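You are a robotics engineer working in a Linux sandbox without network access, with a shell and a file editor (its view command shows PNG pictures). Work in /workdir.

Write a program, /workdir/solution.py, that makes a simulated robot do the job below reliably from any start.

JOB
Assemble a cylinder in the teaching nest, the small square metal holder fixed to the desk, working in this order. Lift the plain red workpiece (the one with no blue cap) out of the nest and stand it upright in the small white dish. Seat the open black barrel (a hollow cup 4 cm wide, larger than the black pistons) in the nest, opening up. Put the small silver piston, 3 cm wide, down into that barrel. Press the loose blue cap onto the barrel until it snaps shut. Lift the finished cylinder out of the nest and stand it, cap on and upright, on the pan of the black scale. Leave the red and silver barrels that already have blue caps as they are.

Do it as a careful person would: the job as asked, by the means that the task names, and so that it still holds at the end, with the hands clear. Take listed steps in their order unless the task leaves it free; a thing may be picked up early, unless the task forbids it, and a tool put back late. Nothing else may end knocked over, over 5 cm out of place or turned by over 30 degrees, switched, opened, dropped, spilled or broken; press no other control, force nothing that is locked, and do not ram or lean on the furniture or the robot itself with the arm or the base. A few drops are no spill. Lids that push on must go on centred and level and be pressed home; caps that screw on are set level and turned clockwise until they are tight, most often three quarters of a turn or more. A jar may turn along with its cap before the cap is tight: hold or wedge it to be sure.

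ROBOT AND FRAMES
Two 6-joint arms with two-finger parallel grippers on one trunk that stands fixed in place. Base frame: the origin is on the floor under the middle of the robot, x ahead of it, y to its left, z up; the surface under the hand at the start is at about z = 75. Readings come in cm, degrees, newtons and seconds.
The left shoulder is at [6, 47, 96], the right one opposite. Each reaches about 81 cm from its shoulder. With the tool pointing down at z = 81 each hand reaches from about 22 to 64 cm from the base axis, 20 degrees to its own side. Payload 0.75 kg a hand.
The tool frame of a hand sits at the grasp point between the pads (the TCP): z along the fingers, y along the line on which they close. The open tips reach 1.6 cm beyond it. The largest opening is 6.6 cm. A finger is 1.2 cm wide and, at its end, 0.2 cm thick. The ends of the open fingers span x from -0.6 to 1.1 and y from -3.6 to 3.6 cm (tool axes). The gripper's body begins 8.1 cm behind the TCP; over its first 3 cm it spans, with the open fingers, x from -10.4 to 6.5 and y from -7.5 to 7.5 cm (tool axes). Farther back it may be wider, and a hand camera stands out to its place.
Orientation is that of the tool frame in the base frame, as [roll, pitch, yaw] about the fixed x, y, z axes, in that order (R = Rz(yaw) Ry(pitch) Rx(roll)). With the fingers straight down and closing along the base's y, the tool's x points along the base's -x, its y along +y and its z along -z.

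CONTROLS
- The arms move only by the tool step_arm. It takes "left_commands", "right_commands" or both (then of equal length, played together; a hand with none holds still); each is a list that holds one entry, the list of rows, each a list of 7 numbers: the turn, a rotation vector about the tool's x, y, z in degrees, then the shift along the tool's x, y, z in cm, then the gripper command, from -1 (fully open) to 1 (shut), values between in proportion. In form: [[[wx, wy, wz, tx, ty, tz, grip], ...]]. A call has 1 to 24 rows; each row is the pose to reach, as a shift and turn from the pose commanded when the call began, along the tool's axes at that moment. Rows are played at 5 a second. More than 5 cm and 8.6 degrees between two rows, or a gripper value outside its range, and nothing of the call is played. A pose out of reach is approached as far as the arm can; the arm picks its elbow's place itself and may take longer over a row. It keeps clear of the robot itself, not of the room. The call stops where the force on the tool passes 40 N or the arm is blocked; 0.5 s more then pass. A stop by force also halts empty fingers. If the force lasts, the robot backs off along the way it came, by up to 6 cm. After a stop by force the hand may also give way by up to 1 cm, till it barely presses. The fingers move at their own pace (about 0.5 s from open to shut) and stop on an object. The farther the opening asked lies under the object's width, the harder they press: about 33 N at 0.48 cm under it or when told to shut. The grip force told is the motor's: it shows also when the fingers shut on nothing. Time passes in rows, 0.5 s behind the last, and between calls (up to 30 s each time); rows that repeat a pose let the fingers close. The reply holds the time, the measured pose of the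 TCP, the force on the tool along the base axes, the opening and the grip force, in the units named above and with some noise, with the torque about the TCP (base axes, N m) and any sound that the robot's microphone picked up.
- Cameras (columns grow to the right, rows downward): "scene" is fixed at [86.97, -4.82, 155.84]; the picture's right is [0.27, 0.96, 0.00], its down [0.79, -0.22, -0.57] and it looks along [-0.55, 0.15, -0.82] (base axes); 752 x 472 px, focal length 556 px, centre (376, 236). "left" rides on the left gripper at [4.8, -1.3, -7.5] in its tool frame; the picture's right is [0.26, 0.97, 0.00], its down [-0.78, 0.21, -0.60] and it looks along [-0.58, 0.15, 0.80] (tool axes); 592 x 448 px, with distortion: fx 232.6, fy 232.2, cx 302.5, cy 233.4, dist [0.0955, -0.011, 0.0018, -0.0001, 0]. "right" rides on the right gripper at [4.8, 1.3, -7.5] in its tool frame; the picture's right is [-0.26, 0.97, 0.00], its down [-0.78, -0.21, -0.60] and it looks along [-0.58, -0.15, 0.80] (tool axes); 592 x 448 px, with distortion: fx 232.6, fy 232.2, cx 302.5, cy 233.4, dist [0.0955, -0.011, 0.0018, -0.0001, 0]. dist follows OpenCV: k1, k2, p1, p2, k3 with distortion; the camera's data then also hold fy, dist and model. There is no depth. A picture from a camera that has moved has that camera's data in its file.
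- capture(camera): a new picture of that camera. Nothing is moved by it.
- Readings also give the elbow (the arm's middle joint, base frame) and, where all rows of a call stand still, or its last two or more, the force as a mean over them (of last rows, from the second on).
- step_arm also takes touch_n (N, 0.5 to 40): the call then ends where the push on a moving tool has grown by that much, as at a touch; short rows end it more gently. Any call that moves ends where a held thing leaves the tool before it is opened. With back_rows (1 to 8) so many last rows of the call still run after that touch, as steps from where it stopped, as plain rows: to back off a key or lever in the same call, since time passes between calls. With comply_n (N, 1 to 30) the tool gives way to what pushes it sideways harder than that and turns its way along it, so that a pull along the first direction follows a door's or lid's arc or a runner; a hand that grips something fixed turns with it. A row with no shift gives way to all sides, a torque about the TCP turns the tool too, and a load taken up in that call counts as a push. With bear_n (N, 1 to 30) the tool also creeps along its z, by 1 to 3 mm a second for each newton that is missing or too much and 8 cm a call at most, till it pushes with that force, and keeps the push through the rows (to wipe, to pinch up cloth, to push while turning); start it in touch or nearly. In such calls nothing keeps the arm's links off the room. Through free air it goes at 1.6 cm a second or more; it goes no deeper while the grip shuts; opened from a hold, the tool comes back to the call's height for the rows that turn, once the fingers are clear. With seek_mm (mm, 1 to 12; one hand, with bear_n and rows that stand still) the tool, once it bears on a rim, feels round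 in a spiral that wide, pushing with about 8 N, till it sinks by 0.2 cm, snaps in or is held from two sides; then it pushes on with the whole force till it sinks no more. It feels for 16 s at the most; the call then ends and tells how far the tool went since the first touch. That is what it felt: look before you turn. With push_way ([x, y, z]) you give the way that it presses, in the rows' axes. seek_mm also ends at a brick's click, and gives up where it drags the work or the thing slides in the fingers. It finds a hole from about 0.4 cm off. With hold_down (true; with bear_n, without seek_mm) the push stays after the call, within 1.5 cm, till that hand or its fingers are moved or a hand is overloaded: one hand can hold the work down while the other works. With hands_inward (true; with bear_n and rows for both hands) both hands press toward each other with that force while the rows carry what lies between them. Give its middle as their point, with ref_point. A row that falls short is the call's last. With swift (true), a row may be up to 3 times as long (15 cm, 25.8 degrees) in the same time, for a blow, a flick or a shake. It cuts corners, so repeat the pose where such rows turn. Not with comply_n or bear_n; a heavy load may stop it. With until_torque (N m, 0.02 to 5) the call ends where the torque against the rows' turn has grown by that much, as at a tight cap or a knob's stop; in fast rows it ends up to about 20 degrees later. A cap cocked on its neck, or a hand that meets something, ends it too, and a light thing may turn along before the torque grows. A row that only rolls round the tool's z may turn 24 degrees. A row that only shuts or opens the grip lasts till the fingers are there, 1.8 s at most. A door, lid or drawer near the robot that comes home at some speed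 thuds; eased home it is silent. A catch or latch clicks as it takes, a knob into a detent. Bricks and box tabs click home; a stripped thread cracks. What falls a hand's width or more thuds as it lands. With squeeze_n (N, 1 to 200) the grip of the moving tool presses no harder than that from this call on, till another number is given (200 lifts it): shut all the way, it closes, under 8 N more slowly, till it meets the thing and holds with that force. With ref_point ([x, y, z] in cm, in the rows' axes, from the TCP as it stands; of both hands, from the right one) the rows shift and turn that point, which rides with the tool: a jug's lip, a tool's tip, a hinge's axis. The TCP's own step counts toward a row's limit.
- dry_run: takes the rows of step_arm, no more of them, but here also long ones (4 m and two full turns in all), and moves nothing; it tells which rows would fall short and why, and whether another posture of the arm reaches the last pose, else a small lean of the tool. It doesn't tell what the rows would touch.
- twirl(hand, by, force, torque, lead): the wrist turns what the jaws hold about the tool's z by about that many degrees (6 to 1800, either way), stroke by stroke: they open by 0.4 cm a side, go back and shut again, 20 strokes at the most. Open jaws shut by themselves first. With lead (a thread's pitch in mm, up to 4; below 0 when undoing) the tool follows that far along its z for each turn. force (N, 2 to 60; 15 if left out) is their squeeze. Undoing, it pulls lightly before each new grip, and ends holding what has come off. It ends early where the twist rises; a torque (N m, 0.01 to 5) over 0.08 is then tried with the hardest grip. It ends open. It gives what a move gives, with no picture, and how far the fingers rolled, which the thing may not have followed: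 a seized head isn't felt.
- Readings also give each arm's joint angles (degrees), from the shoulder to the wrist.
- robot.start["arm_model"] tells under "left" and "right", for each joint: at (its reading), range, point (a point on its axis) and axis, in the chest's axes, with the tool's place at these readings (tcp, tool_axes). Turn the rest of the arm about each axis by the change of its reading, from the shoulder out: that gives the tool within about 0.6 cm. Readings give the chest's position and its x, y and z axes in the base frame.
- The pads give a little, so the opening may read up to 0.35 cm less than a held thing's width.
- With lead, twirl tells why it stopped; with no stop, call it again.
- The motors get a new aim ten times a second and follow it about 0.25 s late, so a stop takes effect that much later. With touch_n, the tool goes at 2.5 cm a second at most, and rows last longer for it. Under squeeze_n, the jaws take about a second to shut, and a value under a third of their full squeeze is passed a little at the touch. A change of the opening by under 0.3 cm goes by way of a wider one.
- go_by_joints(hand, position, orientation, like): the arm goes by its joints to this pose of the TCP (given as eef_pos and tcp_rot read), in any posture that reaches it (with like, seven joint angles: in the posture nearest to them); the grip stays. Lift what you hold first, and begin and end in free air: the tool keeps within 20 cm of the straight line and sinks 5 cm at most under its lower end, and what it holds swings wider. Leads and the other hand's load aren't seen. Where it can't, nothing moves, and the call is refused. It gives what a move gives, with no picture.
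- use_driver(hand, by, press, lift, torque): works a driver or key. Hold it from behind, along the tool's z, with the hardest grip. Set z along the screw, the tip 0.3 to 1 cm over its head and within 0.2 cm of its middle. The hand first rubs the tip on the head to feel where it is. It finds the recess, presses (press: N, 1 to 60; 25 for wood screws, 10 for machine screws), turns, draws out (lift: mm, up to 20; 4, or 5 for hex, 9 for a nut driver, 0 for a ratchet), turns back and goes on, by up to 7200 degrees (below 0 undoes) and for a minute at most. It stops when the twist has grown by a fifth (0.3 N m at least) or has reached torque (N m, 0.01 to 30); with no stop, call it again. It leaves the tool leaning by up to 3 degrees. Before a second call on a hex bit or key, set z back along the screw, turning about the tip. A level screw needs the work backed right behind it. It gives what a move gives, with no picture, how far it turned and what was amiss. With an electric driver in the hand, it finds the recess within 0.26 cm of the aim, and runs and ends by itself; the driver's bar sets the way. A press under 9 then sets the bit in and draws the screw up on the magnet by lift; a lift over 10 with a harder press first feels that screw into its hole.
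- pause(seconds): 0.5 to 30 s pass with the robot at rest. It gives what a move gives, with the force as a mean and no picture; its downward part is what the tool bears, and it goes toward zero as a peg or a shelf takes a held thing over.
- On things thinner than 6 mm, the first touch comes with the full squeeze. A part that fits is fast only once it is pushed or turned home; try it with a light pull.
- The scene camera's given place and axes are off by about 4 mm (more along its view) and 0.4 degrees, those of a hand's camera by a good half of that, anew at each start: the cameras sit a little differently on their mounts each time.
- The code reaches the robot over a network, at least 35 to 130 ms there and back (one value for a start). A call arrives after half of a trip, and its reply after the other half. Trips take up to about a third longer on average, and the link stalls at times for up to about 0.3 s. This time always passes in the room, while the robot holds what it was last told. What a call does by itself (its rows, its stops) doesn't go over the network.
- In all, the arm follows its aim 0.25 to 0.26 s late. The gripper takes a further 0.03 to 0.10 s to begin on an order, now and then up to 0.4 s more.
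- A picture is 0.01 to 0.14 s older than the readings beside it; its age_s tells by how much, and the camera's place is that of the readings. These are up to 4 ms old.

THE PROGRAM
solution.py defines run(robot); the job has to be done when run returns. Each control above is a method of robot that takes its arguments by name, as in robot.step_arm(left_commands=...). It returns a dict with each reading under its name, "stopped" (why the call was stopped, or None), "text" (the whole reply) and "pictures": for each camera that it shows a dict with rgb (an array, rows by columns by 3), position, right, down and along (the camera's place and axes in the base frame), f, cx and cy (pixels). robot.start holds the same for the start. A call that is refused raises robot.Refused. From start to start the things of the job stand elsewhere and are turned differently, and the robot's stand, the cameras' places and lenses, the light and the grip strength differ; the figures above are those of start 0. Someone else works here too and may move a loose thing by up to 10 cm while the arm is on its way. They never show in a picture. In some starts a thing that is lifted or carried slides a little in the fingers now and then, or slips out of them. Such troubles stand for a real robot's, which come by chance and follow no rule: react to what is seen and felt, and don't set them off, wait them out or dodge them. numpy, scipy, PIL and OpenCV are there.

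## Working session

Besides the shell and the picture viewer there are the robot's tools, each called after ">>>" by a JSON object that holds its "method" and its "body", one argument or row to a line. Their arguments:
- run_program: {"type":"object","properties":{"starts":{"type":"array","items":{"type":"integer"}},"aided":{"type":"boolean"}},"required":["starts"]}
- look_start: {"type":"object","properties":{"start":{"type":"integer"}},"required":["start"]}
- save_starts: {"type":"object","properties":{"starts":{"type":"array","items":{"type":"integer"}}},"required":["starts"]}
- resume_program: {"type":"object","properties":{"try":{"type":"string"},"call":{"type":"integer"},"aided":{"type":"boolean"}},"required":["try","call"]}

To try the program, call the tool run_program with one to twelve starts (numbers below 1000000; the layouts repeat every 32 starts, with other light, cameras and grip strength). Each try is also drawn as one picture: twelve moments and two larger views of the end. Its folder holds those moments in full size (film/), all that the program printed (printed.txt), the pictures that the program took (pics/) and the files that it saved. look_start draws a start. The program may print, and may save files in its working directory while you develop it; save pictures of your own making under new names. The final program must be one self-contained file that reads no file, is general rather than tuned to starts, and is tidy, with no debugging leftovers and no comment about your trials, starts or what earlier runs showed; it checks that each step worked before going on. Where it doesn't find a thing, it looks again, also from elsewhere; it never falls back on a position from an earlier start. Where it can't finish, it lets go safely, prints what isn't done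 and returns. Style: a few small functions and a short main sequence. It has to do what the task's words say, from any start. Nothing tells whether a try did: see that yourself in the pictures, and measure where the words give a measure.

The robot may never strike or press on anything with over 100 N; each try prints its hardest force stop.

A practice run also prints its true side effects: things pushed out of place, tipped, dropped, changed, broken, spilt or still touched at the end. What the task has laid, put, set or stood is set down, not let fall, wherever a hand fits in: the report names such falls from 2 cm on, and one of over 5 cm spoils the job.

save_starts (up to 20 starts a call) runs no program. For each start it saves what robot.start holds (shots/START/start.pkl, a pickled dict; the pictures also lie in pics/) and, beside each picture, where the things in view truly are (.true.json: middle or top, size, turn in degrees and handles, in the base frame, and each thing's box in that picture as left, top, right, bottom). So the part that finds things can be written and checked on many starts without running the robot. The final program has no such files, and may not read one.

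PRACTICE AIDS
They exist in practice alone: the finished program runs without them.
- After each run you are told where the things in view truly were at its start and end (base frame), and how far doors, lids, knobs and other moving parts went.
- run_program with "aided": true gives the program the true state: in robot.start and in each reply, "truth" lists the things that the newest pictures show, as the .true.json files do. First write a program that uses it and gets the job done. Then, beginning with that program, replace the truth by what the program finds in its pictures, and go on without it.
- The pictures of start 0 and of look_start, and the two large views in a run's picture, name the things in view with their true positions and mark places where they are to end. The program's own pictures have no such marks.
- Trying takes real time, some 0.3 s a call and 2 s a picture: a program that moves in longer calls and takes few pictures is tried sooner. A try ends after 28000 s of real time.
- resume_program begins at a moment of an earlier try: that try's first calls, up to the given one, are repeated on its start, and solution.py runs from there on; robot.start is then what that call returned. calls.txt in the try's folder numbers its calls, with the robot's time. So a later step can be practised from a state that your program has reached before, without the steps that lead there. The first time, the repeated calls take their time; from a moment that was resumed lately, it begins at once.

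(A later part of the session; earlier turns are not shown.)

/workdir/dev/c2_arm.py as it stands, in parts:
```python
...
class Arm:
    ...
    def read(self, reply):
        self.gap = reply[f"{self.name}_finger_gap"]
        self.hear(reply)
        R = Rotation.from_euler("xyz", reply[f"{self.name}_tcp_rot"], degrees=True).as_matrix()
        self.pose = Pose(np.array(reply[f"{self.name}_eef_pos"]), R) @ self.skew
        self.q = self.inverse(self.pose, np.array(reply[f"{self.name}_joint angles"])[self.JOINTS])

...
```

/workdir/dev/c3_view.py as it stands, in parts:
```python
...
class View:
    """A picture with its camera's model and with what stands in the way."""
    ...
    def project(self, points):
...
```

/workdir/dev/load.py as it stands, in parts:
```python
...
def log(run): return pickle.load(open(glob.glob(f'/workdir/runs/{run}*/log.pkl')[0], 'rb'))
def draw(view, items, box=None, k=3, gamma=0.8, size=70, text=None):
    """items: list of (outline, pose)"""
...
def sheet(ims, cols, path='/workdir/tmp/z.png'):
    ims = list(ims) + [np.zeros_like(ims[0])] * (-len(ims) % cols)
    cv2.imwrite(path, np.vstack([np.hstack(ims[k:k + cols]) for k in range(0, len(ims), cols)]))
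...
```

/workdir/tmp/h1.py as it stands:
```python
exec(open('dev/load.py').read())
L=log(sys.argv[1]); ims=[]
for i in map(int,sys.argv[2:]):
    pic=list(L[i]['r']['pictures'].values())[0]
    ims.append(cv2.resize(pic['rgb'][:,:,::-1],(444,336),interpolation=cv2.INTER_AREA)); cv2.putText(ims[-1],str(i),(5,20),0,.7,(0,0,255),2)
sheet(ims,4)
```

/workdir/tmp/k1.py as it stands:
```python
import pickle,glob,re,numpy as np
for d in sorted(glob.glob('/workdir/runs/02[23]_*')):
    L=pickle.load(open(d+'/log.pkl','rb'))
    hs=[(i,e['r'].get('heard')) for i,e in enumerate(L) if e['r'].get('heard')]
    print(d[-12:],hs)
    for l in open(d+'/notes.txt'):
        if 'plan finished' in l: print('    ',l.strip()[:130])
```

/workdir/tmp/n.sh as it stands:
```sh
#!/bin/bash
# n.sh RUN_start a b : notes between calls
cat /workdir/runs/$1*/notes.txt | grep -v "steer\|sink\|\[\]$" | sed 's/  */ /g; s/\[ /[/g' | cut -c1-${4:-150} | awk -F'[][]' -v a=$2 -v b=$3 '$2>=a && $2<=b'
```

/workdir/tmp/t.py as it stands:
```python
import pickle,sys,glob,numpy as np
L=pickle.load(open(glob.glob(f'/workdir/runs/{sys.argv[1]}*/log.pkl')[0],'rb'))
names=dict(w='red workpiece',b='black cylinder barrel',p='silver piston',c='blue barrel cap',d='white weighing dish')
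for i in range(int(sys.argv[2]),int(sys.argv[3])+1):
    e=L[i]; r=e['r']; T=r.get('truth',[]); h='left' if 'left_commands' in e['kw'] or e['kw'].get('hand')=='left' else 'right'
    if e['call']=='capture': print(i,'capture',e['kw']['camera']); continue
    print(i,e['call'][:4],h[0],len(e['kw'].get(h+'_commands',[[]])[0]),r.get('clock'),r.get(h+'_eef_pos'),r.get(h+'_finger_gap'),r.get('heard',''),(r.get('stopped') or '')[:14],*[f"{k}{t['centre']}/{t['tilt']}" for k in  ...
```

>>> {"method": "run_program", "body": {
  "starts": [0,1,2,3,6,7,8,15,16,17,18,19],
  "aided": true
}}

```text
start 0: the program ran to its end; ended at 412 s after 213 calls; force stops 0; side effects: none; picture: runs/025_start0/film.png
truly, at the start (base frame, cm): red workpiece middle [48.5, 3.5, 80.0], turned -90.0 degrees; white weighing dish top [38.7, 11.0, 75.2], turned -53.0 degrees; black cylinder barrel middle [59.0, -11.1, 76.2], turned -79.0 degrees; teaching nest on the desk top [48.5, 3.5, 78.8], turned -90.0 degrees; silver piston middle [59.7, 1.5, 76.4], turned -90.0 degrees; black cylinder barrel top [59.0, -11.1, 75.3], turned -79.0 degrees; parts scale pan top [58.8, 23.0, 76.8], turned -90.0 degrees; white weighing dish middle [38.7, 11.0, 75.6], turned -53.0 degrees; parts scale tare button middle [48.4, 17.5, 76.9], slid to -0.0 (shut 0.0, open 0.2); blue barrel cap middle [50.0, -14.0, 77.8], turned -90.0 degrees; blue barrel cap middle [50.0, -6.0, 77.8], turned -90.0 degrees; marker pen middle [54.0, 10.0, 75.9], turned -2.0 degrees; red cylinder barrel middle [50.0, -14.0, 76.2], turned -90.0 degrees; silver cylinder barrel middle [50.0, -6.0, 76.2], turned -90.0 degrees; parts scale middle [57.0, 23.0, 75.9], turned -90.0 degrees; grey workpiece pallet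 middle [54.5, -30.0, 75.6], turned -90.0 degrees
truly, at the end (base frame, cm): red workpiece middle [39.1, 10.6, 76.6], turned -62.0 degrees; white weighing dish top [38.8, 10.9, 75.2], turned -53.0 degrees; black cylinder barrel middle [48.5, 3.3, 80.0], turned -34.0 degrees; teaching nest on the desk top [48.5, 3.5, 78.8], turned -90.0 degrees; silver piston middle [48.5, 3.3, 80.2], turned -72.0 degrees; black cylinder barrel top [48.5, 3.3, 79.1], turned -34.0 degrees; parts scale pan top [58.8, 23.0, 76.8], turned -90.0 degrees; parts scale tare button middle [48.4, 17.5, 76.9], slid to -0.0 (shut 0.0, open 0.2); grey workpiece pallet middle [54.5, -30.0, 75.6], turned -90.0 degrees; blue barrel cap middle [50.0, -14.0, 77.8], turned -90.0 degrees; cross screwdriver middle [48.5, -54.0, 76.5], turned -87.0 degrees; white weighing dish middle [38.8, 10.9, 75.6], turned -53.0 degrees; parts scale middle [57.0, 23.0, 75.9], turned -90.0 degrees; red cylinder barrel middle [50.0, -14.0, 76.2], turned -90.0 degrees; blue barrel cap middle [50.0, -6.0, 77.8], turned -90.0 degrees; marker pen middle [54.0, 10.0, 75.9], turned -2.0 degrees
truly, parts that move: parts scale tare button slides from 0 (shut) to 2 (open) mm: -0 at the start, -0 to -0 on the way, -0 at the end; feed key slides from 0 (shut) to 2 (open) mm: -0 at the start, -0 to -0 on the way, -0 at the end; swing key slides from 0 (shut) to 2 (open) mm: -0 at the start, -0 to -0 on the way, -0 at the end; test key slides from 0 (shut) to 2 (open) mm: -0 at the start, -0 to -0 on the way, -0 at the end
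Setback: the right arm was stopped: stopped in row 16 (right hand): the held thing left the tool; the commanded pose is now the measured one
Setback: the finished cylinder is not at [48.8  3.2 78.8]
Setback: the loose blue cap is not at [54.4 -3.1 75.2]
Setback: the finished cylinder is not at [48.8  3.2 78.8]
Setback: the loose blue cap is not at [48.5 -6.8 75.2]
Setback: the finished cylinder is not at [48.8  3.2 78.8]
Setback: the loose blue cap is not at [ 48.4 -15.1  75.2]
Setback: the finished cylinder is not at [48.8  3.2 78.8]
Setback: the loose blue cap is not at [51.8 -8.  75.2]
Setback: the finished cylinder is not at [48.8  3.2 78.8]
Setback: the loose blue cap is not at [ 51.8 -16.7  75.2]
Setback: the finished cylinder is not at [48.8  3.2 78.8]
Not done: press the cap onto the barrel; stand the cylinder on the scale

start 1: the program ran to its end; ended at 383 s after 205 calls; force stops 0; side effects: none; picture: runs/025_start1/film.png
truly, at the start (base frame, cm): red workpiece middle [48.5, -6.5, 80.0], turned -90.0 degrees; white weighing dish top [38.4, 1.1, 75.2], turned 78.0 degrees; black cylinder barrel middle [56.9, -24.9, 76.2], turned 62.0 degrees; teaching nest on the desk top [48.5, -6.5, 78.8], turned -90.0 degrees; silver piston middle [59.7, -8.5, 76.4], turned -90.0 degrees; black cylinder barrel top [56.9, -24.9, 75.3], turned 62.0 degrees; parts scale pan top [58.8, 13.0, 76.8], turned -90.0 degrees; blue barrel cap middle [50.0, -24.0, 77.8], turned -90.0 degrees; red cylinder barrel middle [50.0, -24.0, 76.2], turned -90.0 degrees; blue barrel cap middle [50.0, -16.0, 77.8], turned -90.0 degrees; grey workpiece pallet middle [54.5, -40.0, 75.6], turned -90.0 degrees; silver cylinder barrel middle [50.0, -16.0,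 76.2], turned -90.0 degrees; white weighing dish middle [38.4, 1.1, 75.6], turned 78.0 degrees; blue barrel cap middle [65.0, -24.0, 75.5], turned -90.0 degrees; parts scale tare button middle [48.4, 7.5, 76.9], slid to -0.0 (shut 0.0, open 0.2); feed key middle [68.9, -38.0, 78.4], slid to -0.0 (shut 0.0, open 0.2)
truly, at the end (base frame, cm): red workpiece middle [38.6, 1.5, 76.6], turned -81.0 degrees; black cylinder barrel middle [55.8, 13.2, 78.0], turned 79.0 degrees; black cylinder barrel top [55.8, 13.2, 77.1], turned 79.0 degrees; parts scale pan top [58.8, 13.0, 76.8], turned -90.0 degrees; blue barrel cap middle [50.0, -24.0, 77.8], turned -90.0 degrees; red cylinder barrel middle [50.0, -24.0, 76.2], turned -90.0 degrees; blue barrel cap middle [50.0, -16.0, 77.8], turned -90.0 degrees; grey workpiece pallet middle [54.5, -40.0, 75.6], turned -90.0 degrees; silver cylinder barrel middle [50.0, -16.0, 76.2], turned -90.0 degrees; blue barrel cap middle [55.8, 13.2, 79.6], turned -78.0 degrees; parts scale tare button middle [48.4, 7.5, 76.9], slid to -0.0 (shut 0.0, open 0.2); parts scale middle [57.0, 13.0, 75.9], turned -90.0 degrees; cross screwdriver middle [48.5, -64.0, 76.5], turned -87.0 degrees; white weighing dish middle [38.5, 1.2, 75.6], turned 78.0 degrees; feed key middle [68.9, -38.0, 78.4], slid to -0.0 (shut 0.0, open 0.2); swing key middle [68.9, -42.5, 78.4], slid to -0.0 (shut 0.0, open 0.2)
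truly, parts that move: parts scale tare button slides from 0 (shut) to 2 (open) mm: -0 at the start, -0 to -0 on the way, -0 at the end; feed key slides from 0 (shut) to 2 (open) mm: -0 at the start, -0 to -0 on the way, -0 at the end; swing key slides from 0 (shut) to 2 (open) mm: -0 at the start, -0 to -0 on the way, -0 at the end
Setback: the black barrel is not at [ 57.  -24.9  74.7]
The cylinder is assembled and stands on the scale.

start 2: the program ran to its end; ended at 322 s after 193 calls; force stops 0; side effects: none; picture: runs/025_start2/film.png
truly, at the start (base frame, cm): red workpiece middle [47.5, -6.3, 80.0], turned 172.0 degrees; white weighing dish top [29.4, 10.7, 75.2], turned 60.0 degrees; black cylinder barrel middle [56.8, -23.7, 76.2], turned -90.0 degrees; teaching nest on the desk top [48.5, -6.5, 78.8], turned -90.0 degrees; silver piston middle [59.7, -8.5, 76.4], turned -90.0 degrees; black cylinder barrel top [56.8, -23.7, 75.3], turned -90.0 degrees; parts scale pan top [58.8, 13.0, 76.8], turned -90.0 degrees; white weighing dish middle [29.4, 10.7, 75.6], turned 60.0 degrees; blue barrel cap middle [50.0, -24.0, 77.8], turned -90.0 degrees; blue barrel cap middle [50.0, -16.0, 77.8], turned -90.0 degrees; parts scale tare button middle [48.4, 7.5, 76.9], slid to -0.0 (shut 0.0, open 0.2); red cylinder barrel middle [50.0, -24.0, 76.2], turned -90.0 degrees; silver cylinder barrel middle [50.0, -16.0, 76.2], turned -90.0 degrees; marker pen middle [54.0, 0.0, 75.9], turned -2.0 degrees; parts scale middle [57.0, 13.0, 75.9], turned -90.0 degrees; grey workpiece pallet middle [54.5, -40.0, 75.6], turned -90.0 degrees
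truly, at the end (base frame, cm): red workpiece middle [29.6, 11.0, 76.6], turned -168.0 degrees; white weighing dish top [29.4, 10.8, 75.2], turned 60.0 degrees; black cylinder barrel middle [56.2, 13.6, 78.0], turned -71.0 degrees; teaching nest on the desk top [48.5, -6.5, 78.8], turned -90.0 degrees; black cylinder barrel top [56.2, 13.6, 77.1], turned -71.0 degrees; parts scale pan top [58.8, 13.0, 76.8], turned -90.0 degrees; blue barrel cap middle [50.0, -24.0, 77.8], turned -90.0 degrees; red cylinder barrel middle [50.0, -24.0, 76.2], turned -90.0 degrees; grey workpiece pallet middle [54.5, -40.0, 75.6], turned -90.0 degrees; blue barrel cap middle [50.0, -16.0, 77.8], turned -90.0 degrees; silver cylinder barrel middle [50.0, -16.0, 76.2], turned -90.0 degrees; white weighing dish middle [29.4, 10.8, 75.6], turned 60.0 degrees; blue barrel cap middle [56.2, 13.6, 79.6], turned -80.0 degrees; parts scale tare button middle [48.4, 7.5, 76.9], slid to -0.0 (shut 0.0, open 0.2); parts scale middle [57.0, 13.0, 75.9], turned -90.0 degrees; cross screwdriver middle [48.5, -64.0, 76.5], turned -87.0 degrees
truly, parts that move: parts scale tare button slides from 0 (shut) to 2 (open) mm: -0 at the start, -0 to -0 on the way, -0 at the end; feed key slides from 0 (shut) to 2 (open) mm: -0 at the start, -0 to -0 on the way, -0 at the end
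The cylinder is assembled and stands on the scale.

start 3: the program ran to its end; ended at 315 s after 192 calls; force stops 0; side effects: none; picture: runs/025_start3/film.png
truly, at the start (base frame, cm): red workpiece middle [48.5, -6.5, 80.0], turned -90.0 degrees; white weighing dish top [28.7, 1.5, 75.2], turned 133.0 degrees; black cylinder barrel middle [57.0, -25.1, 76.2], turned -18.0 degrees; teaching nest on the desk top [48.5, -6.5, 78.8], turned -90.0 degrees; silver piston middle [59.7, -8.5, 76.4], turned -90.0 degrees; black cylinder barrel top [57.0, -25.1, 75.3], turned -18.0 degrees; parts scale pan top [58.8, 13.0, 76.8], turned -90.0 degrees; white weighing dish middle [28.7, 1.5, 75.6], turned 133.0 degrees; parts scale tare button middle [48.4, 7.5, 76.9], slid to -0.0 (shut 0.0, open 0.2); marker pen middle [54.0, 0.0, 75.9], turned -2.0 degrees; parts scale middle [57.0, 13.0, 75.9], turned -90.0 degrees; blue barrel cap middle [50.0, -16.0, 77.8], turned -90.0 degrees; blue barrel cap middle [50.0, -24.0, 77.8], turned -90.0 degrees; silver cylinder barrel middle [50.0, -16.0, 76.2], turned -90.0 degrees; red cylinder barrel middle [50.0, -24.0, 76.2], turned -90.0 degrees; yellow piston tray middle [62.0, -11.0, 75.8], turned -90.0 degrees
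truly, at the end (base frame, cm): red workpiece middle [28.8, 1.9, 76.6], turned -67.0 degrees; white weighing dish top [28.7, 1.6, 75.2], turned 133.0 degrees; black cylinder barrel middle [55.8, 14.1, 78.0], turned 59.0 degrees; teaching nest on the desk top [48.5, -6.5, 78.8], turned -90.0 degrees; black cylinder barrel top [55.8, 14.1, 77.1], turned 59.0 degrees; parts scale pan top [58.8, 13.0, 76.8], turned -90.0 degrees; blue barrel cap middle [50.0, -24.0, 77.8], turned -90.0 degrees; red cylinder barrel middle [50.0, -24.0, 76.2], turned -90.0 degrees; grey workpiece pallet middle [54.5, -40.0, 75.6], turned -90.0 degrees; blue barrel cap middle [50.0, -16.0, 77.8], turned -90.0 degrees; silver cylinder barrel middle [50.0, -16.0, 76.2], turned -90.0 degrees; blue barrel cap middle [55.8, 14.1, 79.6], turned -8.0 degrees; parts scale tare button middle [48.4, 7.5, 76.9], slid to -0.0 (shut 0.0, open 0.2); parts scale middle [57.0, 13.0, 75.9], turned -90.0 degrees; cross screwdriver middle [48.5, -64.0, 76.5], turned -87.0 degrees; feed key middle [68.9, -38.0, 78.4], slid to -0.0 (shut 0.0, open 0.2)
truly, parts that move: parts scale tare button slides from 0 (shut) to 2 (open) mm: -0 at the start, -0 to -0 on the way, -0 at the end; feed key slides from 0 (shut) to 2 (open) mm: -0 at the start, -0 to -0 on the way, -0 at the end
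The cylinder is assembled and stands on the scale.

start 6: the program ran to its end; ended at 343 s after 195 calls; force stops 0; side effects: none; picture: runs/025_start6/film.png
truly, at the start (base frame, cm): red workpiece middle [53.1, -6.2, 80.0], turned 115.0 degrees; white weighing dish top [45.3, -6.7, 75.2], turned -111.0 degrees; black cylinder barrel middle [63.8, -23.0, 76.2], turned -134.0 degrees; teaching nest on the desk top [53.5, -6.5, 78.8], turned -90.0 degrees; silver piston middle [64.7, -8.5, 76.4], turned -90.0 degrees; black cylinder barrel top [63.8, -23.0, 75.3], turned -134.0 degrees; parts scale pan top [63.8, 13.0, 76.8], turned -90.0 degrees; white weighing dish middle [45.3, -6.7, 75.6], turned -111.0 degrees; parts scale tare button middle [53.4, 7.5, 76.9], slid to -0.0 (shut 0.0, open 0.2); blue barrel cap middle [55.0, -16.0, 77.8], turned -90.0 degrees; blue barrel cap middle [55.0, -24.0, 77.8], turned -90.0 degrees; silver cylinder barrel middle [55.0, -16.0, 76.2], turned -90.0 degrees; red cylinder barrel middle [55.0, -24.0, 76.2], turned -90.0 degrees; marker pen middle [59.0, 0.0, 75.9], turned -2.0 degrees; parts scale middle [62.0, 13.0, 75.9], turned -90.0 degrees
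truly, at the end (base frame, cm): red workpiece middle [45.8, -6.3, 76.6], turned 105.0 degrees; white weighing dish top [45.5, -6.5, 75.2], turned -111.0 degrees; black cylinder barrel middle [62.4, 14.2, 78.0], turned -130.0 degrees; teaching nest on the desk top [53.5, -6.5, 78.8], turned -90.0 degrees; black cylinder barrel top [62.4, 14.2, 77.1], turned -130.0 degrees; parts scale pan top [63.8, 13.0, 76.8], turned -90.0 degrees; blue barrel cap middle [55.0, -24.0, 77.8], turned -90.0 degrees; red cylinder barrel middle [55.0, -24.0, 76.2], turned -90.0 degrees; blue barrel cap middle [55.0, -16.0, 77.8], turned -90.0 degrees; grey workpiece pallet middle [59.5, -40.0, 75.6], turned -90.0 degrees; silver cylinder barrel middle [55.0, -16.0, 76.2], turned -90.0 degrees; white weighing dish middle [45.5, -6.5, 75.6], turned -111.0 degrees; blue barrel cap middle [62.4, 14.2, 79.6], turned -78.0 degrees; parts scale tare button middle [53.4, 7.5, 76.9], slid to -0.0 (shut 0.0, open 0.2); parts scale middle [62.0, 13.0, 75.9], turned -90.0 degrees; cross screwdriver middle [53.5, -64.0, 76.5], turned -87.0 degrees
truly, parts that move: parts scale tare button slides from 0 (shut) to 2 (open) mm: -0 at the start, -0 to -0 on the way, -0 at the end; feed key slides from 0 (shut) to 2 (open) mm: -0 at the start, -0 to -0 on the way, -0 at the end
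The cylinder is assembled and stands on the scale.

start 7: the program ran to its end; ended at 306 s after 188 calls; force stops 0; side effects: none; picture: runs/025_start7/film.png
truly, at the start (base frame, cm): red workpiece middle [47.9, -1.9, 80.0], turned 158.0 degrees; white weighing dish top [31.3, 8.0, 75.2], turned -75.0 degrees; black cylinder barrel middle [56.6, -17.7, 76.2], turned 66.0 degrees; teaching nest on the desk top [48.5, -1.5, 78.8], turned -90.0 degrees; silver piston middle [59.7, -3.5, 76.4], turned -90.0 degrees; black cylinder barrel top [56.6, -17.7, 75.3], turned 66.0 degrees; parts scale pan top [58.8, 18.0, 76.8], turned -90.0 degrees; white weighing dish middle [31.3, 8.0, 75.6], turned -75.0 degrees; blue barrel cap middle [50.0, -19.0, 77.8], turned -90.0 degrees; blue barrel cap middle [50.0, -11.0, 77.8], turned -90.0 degrees; red cylinder barrel middle [50.0, -19.0, 76.2], turned -90.0 degrees; parts scale tare button middle [48.4, 12.5, 76.9], slid to -0.0 (shut 0.0, open 0.2); silver cylinder barrel middle [50.0, -11.0, 76.2], turned -90.0 degrees; marker pen middle [54.0, 5.0, 75.9], turned -2.0 degrees; parts scale middle [57.0, 18.0, 75.9], turned -90.0 degrees; grey workpiece pallet middle [54.5, -35.0, 75.6], turned -90.0 degrees
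truly, at the end (base frame, cm): red workpiece middle [31.5, 8.4, 76.6], turned 177.0 degrees; white weighing dish top [31.4, 8.1, 75.2], turned -75.0 degrees; black cylinder barrel middle [57.2, 17.9, 78.0], turned 94.0 degrees; teaching nest on the desk top [48.5, -1.5, 78.8], turned -90.0 degrees; black cylinder barrel top [57.2, 17.9, 77.1], turned 94.0 degrees; parts scale pan top [58.8, 18.0, 76.8], turned -90.0 degrees; blue barrel cap middle [50.0, -19.0, 77.8], turned -90.0 degrees; grey workpiece pallet middle [54.5, -35.0, 75.6], turned -90.0 degrees; red cylinder barrel middle [50.0, -19.0, 76.2], turned -90.0 degrees; parts scale tare button middle [48.4, 12.5, 76.9], slid to -0.0 (shut 0.0, open 0.2); blue barrel cap middle [57.2, 17.9, 79.6], turned -71.0 degrees; blue barrel cap middle [50.0, -11.0, 77.8], turned -90.0 degrees; white weighing dish middle [31.4, 8.1, 75.6], turned -75.0 degrees; parts scale middle [57.0, 18.0, 75.9], turned -90.0 degrees; cross screwdriver middle [48.5, -59.0, 76.5], turned -87.0 degrees; silver cylinder barrel middle [50.0, -11.0, 76.2], turned -90.0 degrees
truly, parts that move: parts scale tare button slides from 0 (shut) to 2 (open) mm: -0 at the start, -0 to -0 on the way, -0 at the end; feed key slides from 0 (shut) to 2 (open) mm: -0 at the start, -0 to -0 on the way, -0 at the end
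The cylinder is assembled and stands on the scale.

start 8: the program ran to its end; ended at 327 s after 196 calls; force stops 0; side effects: none; picture: runs/025_start8/film.png
truly, at the start (base frame, cm): red workpiece middle [48.5, -6.5, 80.0], turned -90.0 degrees; white weighing dish top [40.0, 7.6, 75.2], turned 102.0 degrees; black cylinder barrel middle [58.8, -23.0, 76.2], turned 23.0 degrees; teaching nest on the desk top [48.5, -6.5, 78.8], turned -90.0 degrees; silver piston middle [59.7, -8.5, 76.4], turned -90.0 degrees; black cylinder barrel top [58.8, -23.0, 75.3], turned 23.0 degrees; parts scale pan top [58.8, 13.0, 76.8], turned -90.0 degrees; white weighing dish middle [40.0, 7.6, 75.6], turned 102.0 degrees; parts scale tare button middle [48.4, 7.5, 76.9], slid to -0.0 (shut 0.0, open 0.2); blue barrel cap middle [50.0, -24.0, 77.8], turned -90.0 degrees; red cylinder barrel middle [50.0, -24.0, 76.2], turned -90.0 degrees; blue barrel cap middle [50.0, -16.0, 77.8], turned -90.0 degrees; silver cylinder barrel middle [50.0, -16.0, 76.2], turned -90.0 degrees; marker pen middle [54.0, 0.0, 75.9], turned -2.0 degrees; parts scale middle [57.0, 13.0, 75.9], turned -90.0 degrees; grey workpiece pallet middle [54.5, -40.0, 75.6], turned -90.0 degrees
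truly, at the end (base frame, cm): red workpiece middle [40.2, 7.9, 76.6], turned -75.0 degrees; white weighing dish top [40.1, 7.8, 75.2], turned 102.0 degrees; black cylinder barrel middle [57.5, 12.8, 78.0], turned 39.0 degrees; teaching nest on the desk top [48.5, -6.5, 78.8], turned -90.0 degrees; black cylinder barrel top [57.5, 12.8, 77.1], turned 39.0 degrees; parts scale pan top [58.8, 13.0, 76.8], turned -90.0 degrees; blue barrel cap middle [50.0, -24.0, 77.8], turned -90.0 degrees; red cylinder barrel middle [50.0, -24.0, 76.2], turned -90.0 degrees; grey workpiece pallet middle [54.5, -40.0, 75.6], turned -90.0 degrees; blue barrel cap middle [50.0, -16.0, 77.8], turned -90.0 degrees; silver cylinder barrel middle [50.0, -16.0, 76.2], turned -90.0 degrees; white weighing dish middle [40.1, 7.8, 75.6], turned 102.0 degrees; blue barrel cap middle [57.5, 12.8, 79.6], turned -72.0 degrees; parts scale tare button middle [48.4, 7.5, 76.9], slid to -0.0 (shut 0.0, open 0.2); parts scale middle [57.0, 13.0, 75.9], turned -90.0 degrees; cross screwdriver middle [48.5, -64.0, 76.5], turned -87.0 degrees
truly, parts that move: parts scale tare button slides from 0 (shut) to 2 (open) mm: -0 at the start, -0 to -0 on the way, -0 at the end; feed key slides from 0 (shut) to 2 (open) mm: -0 at the start, -0 to -0 on the way, -0 at the end
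The cylinder is assembled and stands on the scale.

start 15: the program ran to its end; ended at 307 s after 179 calls; force stops 0; side effects: none; picture: runs/025_start15/film.png
truly, at the start (base frame, cm): red workpiece middle [43.5, -1.5, 80.0], turned -90.0 degrees; white weighing dish top [32.3, 17.1, 75.2], turned 138.0 degrees; black cylinder barrel middle [52.2, -18.4, 76.2], turned 161.0 degrees; teaching nest on the desk top [43.5, -1.5, 78.8], turned -90.0 degrees; silver piston middle [54.7, -3.5, 76.4], turned -90.0 degrees; black cylinder barrel top [52.2, -18.4, 75.3], turned 161.0 degrees; parts scale pan top [53.8, 18.0, 76.8], turned -90.0 degrees; blue barrel cap middle [45.0, -19.0, 77.8], turned -90.0 degrees; white weighing dish middle [32.3, 17.1, 75.6], turned 138.0 degrees; blue barrel cap middle [45.0, -11.0, 77.8], turned -90.0 degrees; red cylinder barrel middle [45.0, -19.0, 76.2], turned -90.0 degrees; parts scale tare button middle [43.4, 12.5, 76.9], slid to -0.0 (shut 0.0, open 0.2); silver cylinder barrel middle [45.0, -11.0, 76.2], turned -90.0 degrees; marker pen middle [49.0, 5.0, 75.9], turned -2.0 degrees; parts scale middle [52.0, 18.0, 75.9], turned -90.0 degrees; grey workpiece pallet middle [49.5, -35.0, 75.6], turned -90.0 degrees
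truly, at the end (base frame, cm): red workpiece middle [32.4, 16.8, 76.6], turned -41.0 degrees; white weighing dish top [32.3, 17.0, 75.2], turned 138.0 degrees; black cylinder barrel middle [52.3, 17.9, 78.0], turned -159.0 degrees; teaching nest on the desk top [43.5, -1.5, 78.8], turned -90.0 degrees; black cylinder barrel top [52.3, 17.9, 77.1], turned -159.0 degrees; parts scale pan top [53.8, 18.0, 76.8], turned -90.0 degrees; grey workpiece pallet middle [49.5, -35.0, 75.6], turned -90.0 degrees; blue barrel cap middle [45.0, -19.0, 77.8], turned -90.0 degrees; white weighing dish middle [32.3, 17.0, 75.6], turned 138.0 degrees; red cylinder barrel middle [45.0, -19.0, 76.2], turned -90.0 degrees; blue barrel cap middle [52.3, 17.9, 79.6], turned -24.0 degrees; parts scale tare button middle [43.4, 12.5, 76.9], slid to -0.0 (shut 0.0, open 0.2); parts scale middle [52.0, 18.0, 75.9], turned -90.0 degrees; blue barrel cap middle [45.0, -11.0, 77.8], turned -90.0 degrees; silver cylinder barrel middle [45.0, -11.0, 76.2], turned -90.0 degrees; cross screwdriver middle [43.5, -59.0, 76.5], turned -87.0 degrees
truly, parts that move: parts scale tare button slides from 0 (shut) to 2 (open) mm: -0 at the start, -0 to -0 on the way, -0 at the end; feed key slides from 0 (shut) to 2 (open) mm: -0 at the start, -0 to -0 on the way, -0 at the end
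The cylinder is assembled and stands on the scale.

start 16: the program ran to its end; ended at 344 s after 199 calls; force stops 0; side effects: none; picture: runs/025_start16/film.png
truly, at the start (base frame, cm): red workpiece middle [48.5, -6.5, 80.0], turned -90.0 degrees; white weighing dish top [34.6, 16.2, 75.2], turned -52.0 degrees; black cylinder barrel middle [72.1, -25.7, 76.2], turned 73.0 degrees; teaching nest on the desk top [48.5, -6.5, 78.8], turned -90.0 degrees; silver piston middle [59.7, -8.5, 76.4], turned -90.0 degrees; black cylinder barrel top [72.1, -25.7, 75.3], turned 73.0 degrees; parts scale pan top [58.8, 13.0, 76.8], turned -90.0 degrees; parts scale tare button middle [48.4, 7.5, 76.9], slid to -0.0 (shut 0.0, open 0.2); white weighing dish middle [34.6, 16.2, 75.6], turned -52.0 degrees; parts scale middle [57.0, 13.0, 75.9], turned -90.0 degrees; marker pen middle [54.0, 0.0, 75.9], turned -2.0 degrees; blue barrel cap middle [50.0, -16.0, 77.8], turned -90.0 degrees; blue barrel cap middle [50.0, -24.0, 77.8], turned -90.0 degrees; silver cylinder barrel middle [50.0, -16.0, 76.2], turned -90.0 degrees; red cylinder barrel middle [50.0, -24.0, 76.2], turned -90.0 degrees; black piston middle [64.3, -8.5, 76.4], turned -90.0 degrees
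truly, at the end (base frame, cm): red workpiece middle [34.2, 16.7, 76.6], turned -127.0 degrees; white weighing dish top [34.7, 16.1, 75.2], turned -51.0 degrees; black cylinder barrel middle [56.4, 13.3, 78.0], turned 79.0 degrees; teaching nest on the desk top [48.5, -6.5, 78.8], turned -90.0 degrees; black cylinder barrel top [56.4, 13.3, 77.1], turned 79.0 degrees; parts scale pan top [58.8, 13.0, 76.8], turned -90.0 degrees; blue barrel cap middle [50.0, -24.0, 77.8], turned -90.0 degrees; red cylinder barrel middle [50.0, -24.0, 76.2], turned -90.0 degrees; white weighing dish middle [34.7, 16.1, 75.6], turned -51.0 degrees; grey workpiece pallet middle [54.5, -40.0, 75.6], turned -90.0 degrees; blue barrel cap middle [50.0, -16.0, 77.8], turned -90.0 degrees; silver cylinder barrel middle [50.0, -16.0, 76.2], turned -90.0 degrees; blue barrel cap middle [56.4, 13.3, 79.6], turned -74.0 degrees; parts scale tare button middle [48.4, 7.5, 76.9], slid to -0.0 (shut 0.0, open 0.2); parts scale middle [57.0, 13.0, 75.9], turned -90.0 degrees; cross screwdriver middle [48.5, -64.0, 76.5], turned -87.0 degrees
truly, parts that move: parts scale tare button slides from 0 (shut) to 2 (open) mm: -0 at the start, -0 to -0 on the way, -0 at the end; feed key slides from 0 (shut) to 2 (open) mm: -0 at the start, -0 to -0 on the way, -0 at the end; swing key slides from 0 (shut) to 2 (open) mm: -0 at the start, -0 to -0 on the way, -0 at the end; test key slides from 0 (shut) to 2 (open) mm: -0 at the start, -0 to -0 on the way, -0 at the end
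The cylinder is assembled and stands on the scale.

start 17: the program ran to its end; ended at 315 s after 187 calls; force stops 0; side effects: none; picture: runs/025_start17/film.png
truly, at the start (base frame, cm): red workpiece middle [48.5, -1.5, 80.0], turned -90.0 degrees; white weighing dish top [26.2, 11.9, 75.2], turned 77.0 degrees; black cylinder barrel middle [70.4, -24.9, 76.2], turned -101.0 degrees; teaching nest on the desk top [48.5, -1.5, 78.8], turned -90.0 degrees; silver piston middle [59.7, -3.5, 76.4], turned -90.0 degrees; black cylinder barrel top [70.4, -24.9, 75.3], turned -101.0 degrees; parts scale pan top [58.8, 18.0, 76.8], turned -90.0 degrees; blue barrel cap middle [50.0, -19.0, 77.8], turned -90.0 degrees; white weighing dish middle [26.2, 11.9, 75.6], turned 77.0 degrees; red cylinder barrel middle [50.0, -19.0, 76.2], turned -90.0 degrees; blue barrel cap middle [50.0, -11.0, 77.8], turned -90.0 degrees; silver cylinder barrel middle [50.0, -11.0, 76.2], turned -90.0 degrees; parts scale tare button middle [48.4, 12.5, 76.9], slid to -0.0 (shut 0.0, open 0.2); grey workpiece pallet middle [54.5, -35.0, 75.6], turned -90.0 degrees; marker pen middle [54.0, 5.0, 75.9], turned -2.0 degrees; blue barrel cap middle [65.0, -19.0, 75.5], turned -90.0 degrees
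truly, at the end (base frame, cm): red workpiece middle [26.3, 12.2, 76.6], turned -66.0 degrees; white weighing dish top [26.3, 12.1, 75.2], turned 77.0 degrees; black cylinder barrel middle [57.4, 17.9, 78.0], turned -84.0 degrees; teaching nest on the desk top [48.5, -1.5, 78.8], turned -90.0 degrees; black cylinder barrel top [57.4, 17.9, 77.1], turned -84.0 degrees; parts scale pan top [58.8, 18.0, 76.8], turned -90.0 degrees; blue barrel cap middle [50.0, -19.0, 77.8], turned -90.0 degrees; grey workpiece pallet middle [54.5, -35.0, 75.6], turned -90.0 degrees; red cylinder barrel middle [50.0, -19.0, 76.2], turned -90.0 degrees; white weighing dish middle [26.3, 12.1, 75.6], turned 77.0 degrees; parts scale tare button middle [48.4, 12.5, 76.9], slid to -0.0 (shut 0.0, open 0.2); blue barrel cap middle [57.4, 17.9, 79.6], turned -105.0 degrees; blue barrel cap middle [50.0, -11.0, 77.8], turned -90.0 degrees; parts scale middle [57.0, 18.0, 75.9], turned -90.0 degrees; silver cylinder barrel middle [50.0, -11.0, 76.2], turned -90.0 degrees; cross screwdriver middle [48.5, -59.0, 76.5], turned -87.0 degrees
truly, parts that move: parts scale tare button slides from 0 (shut) to 2 (open) mm: -0 at the start, -0 to -0 on the way, -0 at the end; feed key slides from 0 (shut) to 2 (open) mm: -0 at the start, -0 to -0 on the way, -0 at the end; swing key slides from 0 (shut) to 2 (open) mm: -0 at the start, -0 to -0 on the way, -0 at the end; test key slides from 0 (shut) to 2 (open) mm: -0 at the start, -0 to -0 on the way, -0 at the end
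The cylinder is assembled and stands on the scale.

start 18: the program ran to its end; ended at 335 s after 194 calls; force stops 0; side effects: none; picture: runs/025_start18/film.png
truly, at the start (base frame, cm): red workpiece middle [48.5, -1.5, 80.0], turned -90.0 degrees; white weighing dish top [35.5, 19.2, 75.2], turned 11.0 degrees; black cylinder barrel middle [56.2, -16.7, 76.2], turned -25.0 degrees; teaching nest on the desk top [48.5, -1.5, 78.8], turned -90.0 degrees; silver piston middle [59.7, -3.5, 76.4], turned -90.0 degrees; black cylinder barrel top [56.2, -16.7, 75.3], turned -25.0 degrees; parts scale pan top [58.8, 18.0, 76.8], turned -90.0 degrees; white weighing dish middle [35.5, 19.2, 75.6], turned 11.0 degrees; parts scale tare button middle [48.4, 12.5, 76.9], slid to -0.0 (shut 0.0, open 0.2); blue barrel cap middle [50.0, -11.0, 77.8], turned -90.0 degrees; blue barrel cap middle [50.0, -19.0, 77.8], turned -90.0 degrees; silver cylinder barrel middle [50.0, -11.0, 76.2], turned -90.0 degrees; red cylinder barrel middle [50.0, -19.0, 76.2], turned -90.0 degrees; marker pen middle [54.0, 5.0, 75.9], turned -2.0 degrees; parts scale middle [57.0, 18.0, 75.9], turned -90.0 degrees; yellow piston tray middle [62.0, -6.0, 75.8], turned -90.0 degrees
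truly, at the end (base frame, cm): red workpiece middle [35.8, 19.8, 76.6], turned -121.0 degrees; white weighing dish top [35.5, 19.1, 75.2], turned 11.0 degrees; black cylinder barrel middle [56.4, 18.4, 78.0], turned 26.0 degrees; teaching nest on the desk top [48.5, -1.5, 78.8], turned -90.0 degrees; black cylinder barrel top [56.4, 18.4, 77.1], turned 26.0 degrees; parts scale pan top [58.8, 18.0, 76.8], turned -90.0 degrees; white weighing dish middle [35.5, 19.1, 75.6], turned 11.0 degrees; blue barrel cap middle [50.0, -19.0, 77.8], turned -90.0 degrees; grey workpiece pallet middle [54.5, -35.0, 75.6], turned -90.0 degrees; red cylinder barrel middle [50.0, -19.0, 76.2], turned -90.0 degrees; blue barrel cap middle [56.4, 18.4, 79.6], turned -91.0 degrees; parts scale tare button middle [48.4, 12.5, 76.9], slid to -0.0 (shut 0.0, open 0.2); blue barrel cap middle [50.0, -11.0, 77.8], turned -90.0 degrees; parts scale middle [57.0, 18.0, 75.9], turned -90.0 degrees; cross screwdriver middle [48.5, -59.0, 76.5], turned -87.0 degrees; silver cylinder barrel middle [50.0, -11.0, 76.2], turned -90.0 degrees
truly, parts that move: parts scale tare button slides from 0 (shut) to 2 (open) mm: -0 at the start, -0 to -0 on the way, -0 at the end; swing key slides from 0 (shut) to 2 (open) mm: -0 at the start, -0 to -0 on the way, -0 at the end
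The cylinder is assembled and stands on the scale.

start 19: the program ran to its end; ended at 313 s after 189 calls; force stops 0; side effects: none; picture: runs/025_start19/film.png
truly, at the start (base frame, cm): red workpiece middle [42.9, 4.0, 80.0], turned -164.0 degrees; white weighing dish top [27.3, 15.0, 75.2], turned -43.0 degrees; black cylinder barrel middle [53.7, -15.1, 76.2], turned 65.0 degrees; teaching nest on the desk top [43.5, 3.5, 78.8], turned -90.0 degrees; silver piston middle [54.7, 1.5, 76.4], turned -90.0 degrees; black cylinder barrel top [53.7, -15.1, 75.3], turned 65.0 degrees; parts scale pan top [53.8, 23.0, 76.8], turned -90.0 degrees; blue barrel cap middle [45.0, -14.0, 77.8], turned -90.0 degrees; blue barrel cap middle [45.0, -6.0, 77.8], turned -90.0 degrees; white weighing dish middle [27.3, 15.0, 75.6], turned -43.0 degrees; red cylinder barrel middle [45.0, -14.0, 76.2], turned -90.0 degrees; parts scale tare button middle [43.4, 17.5, 76.9], slid to -0.0 (shut 0.0, open 0.2); silver cylinder barrel middle [45.0, -6.0, 76.2], turned -90.0 degrees; marker pen middle [49.0, 10.0, 75.9], turned -2.0 degrees; parts scale middle [52.0, 23.0, 75.9], turned -90.0 degrees; grey workpiece pallet middle [49.5, -30.0, 75.6], turned -90.0 degrees
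truly, at the end (base frame, cm): red workpiece middle [27.5, 14.5, 76.6], turned -171.0 degrees; white weighing dish top [27.3, 14.9, 75.2], turned -43.0 degrees; black cylinder barrel middle [52.3, 22.8, 78.0], turned 122.0 degrees; teaching nest on the desk top [43.5, 3.5, 78.8], turned -90.0 degrees; silver piston middle [52.3, 22.8, 78.2], turned -63.0 degrees; black cylinder barrel top [52.3, 22.8, 77.1], turned 122.0 degrees; parts scale pan top [53.8, 23.0, 76.8], turned -90.0 degrees; grey workpiece pallet middle [49.5, -30.0, 75.6], turned -90.0 degrees; blue barrel cap middle [52.3, 22.7, 79.5], turned -24.0 degrees; parts scale tare button middle [43.4, 17.5, 76.9], slid to -0.0 (shut 0.0, open 0.2); parts scale middle [52.0, 23.0, 75.9], turned -90.0 degrees; blue barrel cap middle [45.0, -14.0, 77.8], turned -90.0 degrees; cross screwdriver middle [43.5, -54.0, 76.5], turned -87.0 degrees; white weighing dish middle [27.3, 14.9, 75.6], turned -43.0 degrees; red cylinder barrel middle [45.0, -14.0, 76.2], turned -90.0 degrees; swing key middle [63.9, -32.5, 78.4], slid to -0.0 (shut 0.0, open 0.2)
truly, parts that move: parts scale tare button slides from 0 (shut) to 2 (open) mm: -0 at the start, -0 to -0 on the way, -0 at the end; swing key slides from 0 (shut) to 2 (open) mm: -0 at the start, -0 to -0 on the way, -0 at the end; test key slides from 0 (shut) to 2 (open) mm: -0 at the start, -0 to -0 on the way, -0 at the end; feed key slides from 0 (shut) to 2 (open) mm: -0 at the start, -0 to -0 on the way, -0 at the end
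The cylinder is assembled and stands on the scale.
```

```bash
cd /workdir
cp solution.py dev/old/sol_025.py; sed -i 's/02\[23\]_\*/025_*/; /plan finished/d; /notes.txt/d' tmp/k1.py; python3 tmp/k1.py; python3 tmp/k2.py 025 | cut -c1-200;  tmp/n.sh 025_start0 120 160 200; python3 tmp/t.py 025_start0 126 136 c | cut -c1-150; python3 tmp/h1.py 025_start0 $(grep -n capture runs/025_start0/calls.txt | awk -F: '$1>122 && $1<150 {print $1}' | head -8)
```

```text
s/025_start0 []
s/025_start1 [(153, 'snap')]
/025_start15 [(144, 'snap')]
/025_start16 [(161, 'snap')]
/025_start17 [(151, 'snap')]
/025_start18 [(150, 'snap')]
/025_start19 [(153, 'snap'), (181, 'pop'), (183, 'snap')]
s/025_start2 [(137, 'snap')]
s/025_start3 [(147, 'snap')]
s/025_start6 [(141, 'snap')]
s/025_start7 [(151, 'snap')]
s/025_start8 [(150, 'snap')]
/025_start0 134 right CAP 20 stopped in row 16 (right hand): the held thing left the to [65.21, -14.44, 80.76] -> [51.8, 0.15, 88.33] None 227.4
       137 [([54.8, -2.2, 76.1], 25)]
[120] right follow loose blue cap [65.12 -13.98 74.96] [0.35 0.16] 0.88 skew [2.13 -0.43 -1.7 ]
[125] right follow loose blue cap [65.15 -13.98 75. ] [-0.02 -0.13] 0.91 skew [2.28 -0.74 -1.86]
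[129] right follow loose blue cap [65.14 -13.99 74.99] [-0.06 0. ] 0.93 skew [2.32 -0.62 -1.9 ]
[129] grasp [-0.01 -0.02 0.05]
[133] right held [1.55 -0.01 2.23] [-0.71 0. -0.7 ] 0.96 3.75
[134] TROUBLE the right arm was stopped: stopped in row 16 (right hand): the held thing left the tool; the commanded pose is now the measured one
[137] right measure finished cylinder [48.76 3.17 78.8 ] [0. 0.] 0
[139] right measure finished cylinder [48.76 3.17 78.8 ] [0. 0.] 0
[139] TROUBLE the finished cylinder is not at [48.8 3.2 78.8]
[141] sight loose blue cap [(0.79, -0.0, [48.5, -6.8, 75.2]), (0.7, -0.06, [48.4, -15.1, 75.2]), (0.36, 0.08, [54.4, -3.1, 75.2])]
[141] plan loose blue cap right [(8.6, 40, [38.0, 54.0, 69.0, 36.0, 25.0, -47.0]), (4.1, 29, [49.0, 52.0, 54.0, 4.0, 45.0, -2.0])]
[144] right measure loose blue cap [55.23 -2.43 75.34] [-23.31 1.17] 0.74
[146] right measure loose blue cap [50.12 -6.22 77.02] [0.51 1.08] 0.83
[146] TROUBLE the loose blue cap is not at [54.4 -3.1 75.2]
[148] right measure finished cylinder [48.76 3.17 78.8 ] [0. 0.] 0
[150] right measure finished cylinder [48.76 3.17 78.8 ] [0. 0.] 0
[150] TROUBLE the finished cylinder is not at [48.8 3.2 78.8]
[152] sight loose blue cap [(0.79, -0.0, [48.5, -6.8, 75.2]), (0.69, -0.06, [48.4, -15.1, 75.2])]
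[152] plan loose blue cap right [(2.8, 46, [33.0, 46.0, 90.0, 75.0, 30.0, -103.0]), (1.9, 35, [49.0, 49.0, 63.0, 5.0, 34.0, -3.0])]
[155] right measure loose blue cap [50.27 -5.96 76.65] [0.54 0.73] 0.42
[157] right measure loose blue cap [50.35 -5.84 77.63] [-0.69 -1.28] 0.85
[157] TROUBLE the loose blue cap is not at [48.5 -6.8 75.2]
[160] right measure finished cylinder [48.76 3.17 78.8 ] [0. 0.] 0
126 step r 6 215.2 [64.85, -14.51, 76.92] 5.61   c[65.0, -14.0, 75.5]/0
127 step r 5 216.8 [64.8, -14.57, 76.84] 5.61   c[65.0, -14.0, 75.5]/0
128 step r 6 218.6 [64.9, -14.45, 77.37] 5.61   c[65.0, -14.0, 75.5]/0
129 capture right
130 step r 1 219.5 [65.05, -14.43, 77.62] 5.61   c[65.0, -14.0, 75.5]/0
131 step r 3 220.7 [65.23, -14.34, 77.89] 3.75   c[65.3, -14.0, 75.8]/0
132 step r 8 222.9 [65.21, -14.44, 80.76] 3.75   c[65.3, -14.1, 78.7]/0
133 capture right
134 step r 20 227.4 [51.8, 0.15, 88.33] 0.0  stopped in row c[54.8, -2.2, 76.1]/25
135 go_b r 0 228.2 [51.8, 0.17, 88.33] 0.0   c[54.8, -2.2, 76.1]/25
136 step r 9 231.0 [47.24, 0.95, 86.72] 6.57   c[54.8, -2.2, 76.1]/25
```

View /workdir/tmp/z.png

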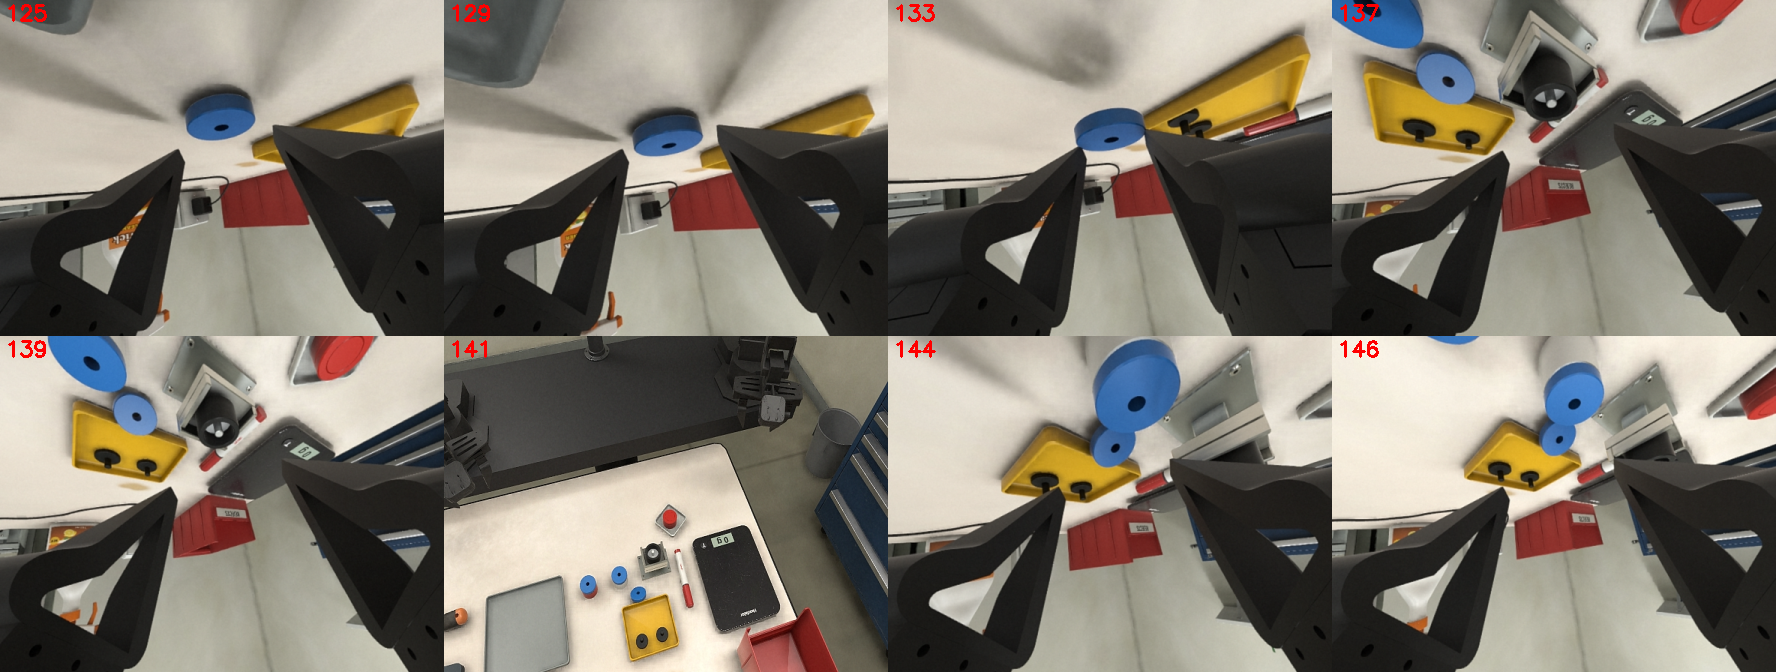

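```bash
cd /workdir
tmp/n.sh 022_start2 240 275 140 | grep -v held | head -20; cat > tmp/k5.py <<'E'
exec(open('dev/load.py').read())
L=log('022_start2'); ims=[]
for i in range(245,330):
    if L[i]['call']=='capture' and L[i]['kw']['camera']!='scene':
        v=View(list(L[i]['r']['pictures'].values())[0]); c=[t for t in L[i]['r']['truth'] if t['name']=='blue barrel cap' and t['tilt']>90]
        if c:
            q=v.project(np.array(c[0]['centre']))
            if 30<q[0]<560 and 30<q[1]<400 and len(ims)<8: ims.append(draw(v,[],box=q,k=3,size=65,text=str(i)))
sheet(ims,4)
E
python3 tmp/k5.py
```

```text
[240] TROUBLE the cap has not snapped shut
[245] sight loose blue cap [(0.73, 0.11, [41.8, -11.0, 75.2]), (0.62, -0.11, [48.3, -23.3, 75.2]), (0.73, -0.03, [48.3, -15.0, 75.2])]
[245] TROUBLE the left arm does not reach [41.4 -10.4 77.4]
[245] TROUBLE the cap has not snapped shut
[246] sight loose blue cap [(0.72, 0.12, [41.8, -11.0, 75.2]), (0.63, -0.11, [48.3, -23.3, 75.2]), (0.73, -0.02, [48.3, -15.0, 75.2])]
[246] TROUBLE the left arm does not reach [41.4 -10.4 77.4]
[246] TROUBLE the cap has not snapped shut
[247] sight loose blue cap [(0.72, 0.1, [41.8, -11.0, 75.2]), (0.61, -0.11, [48.3, -23.3, 75.2]), (0.73, -0.03, [48.3, -15.0, 75.2])]
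[247] TROUBLE the left arm does not reach [41.4 -10.4 77.4]
[247] TROUBLE the cap has not snapped shutTraceback (most recent call last):
  File "/workdir/tmp/k5.py", line 4, in <module>
    if L[i]['call']=='capture' and L[i]['kw']['camera']!='scene':
       ~^^^
IndexError: list index out of range
```

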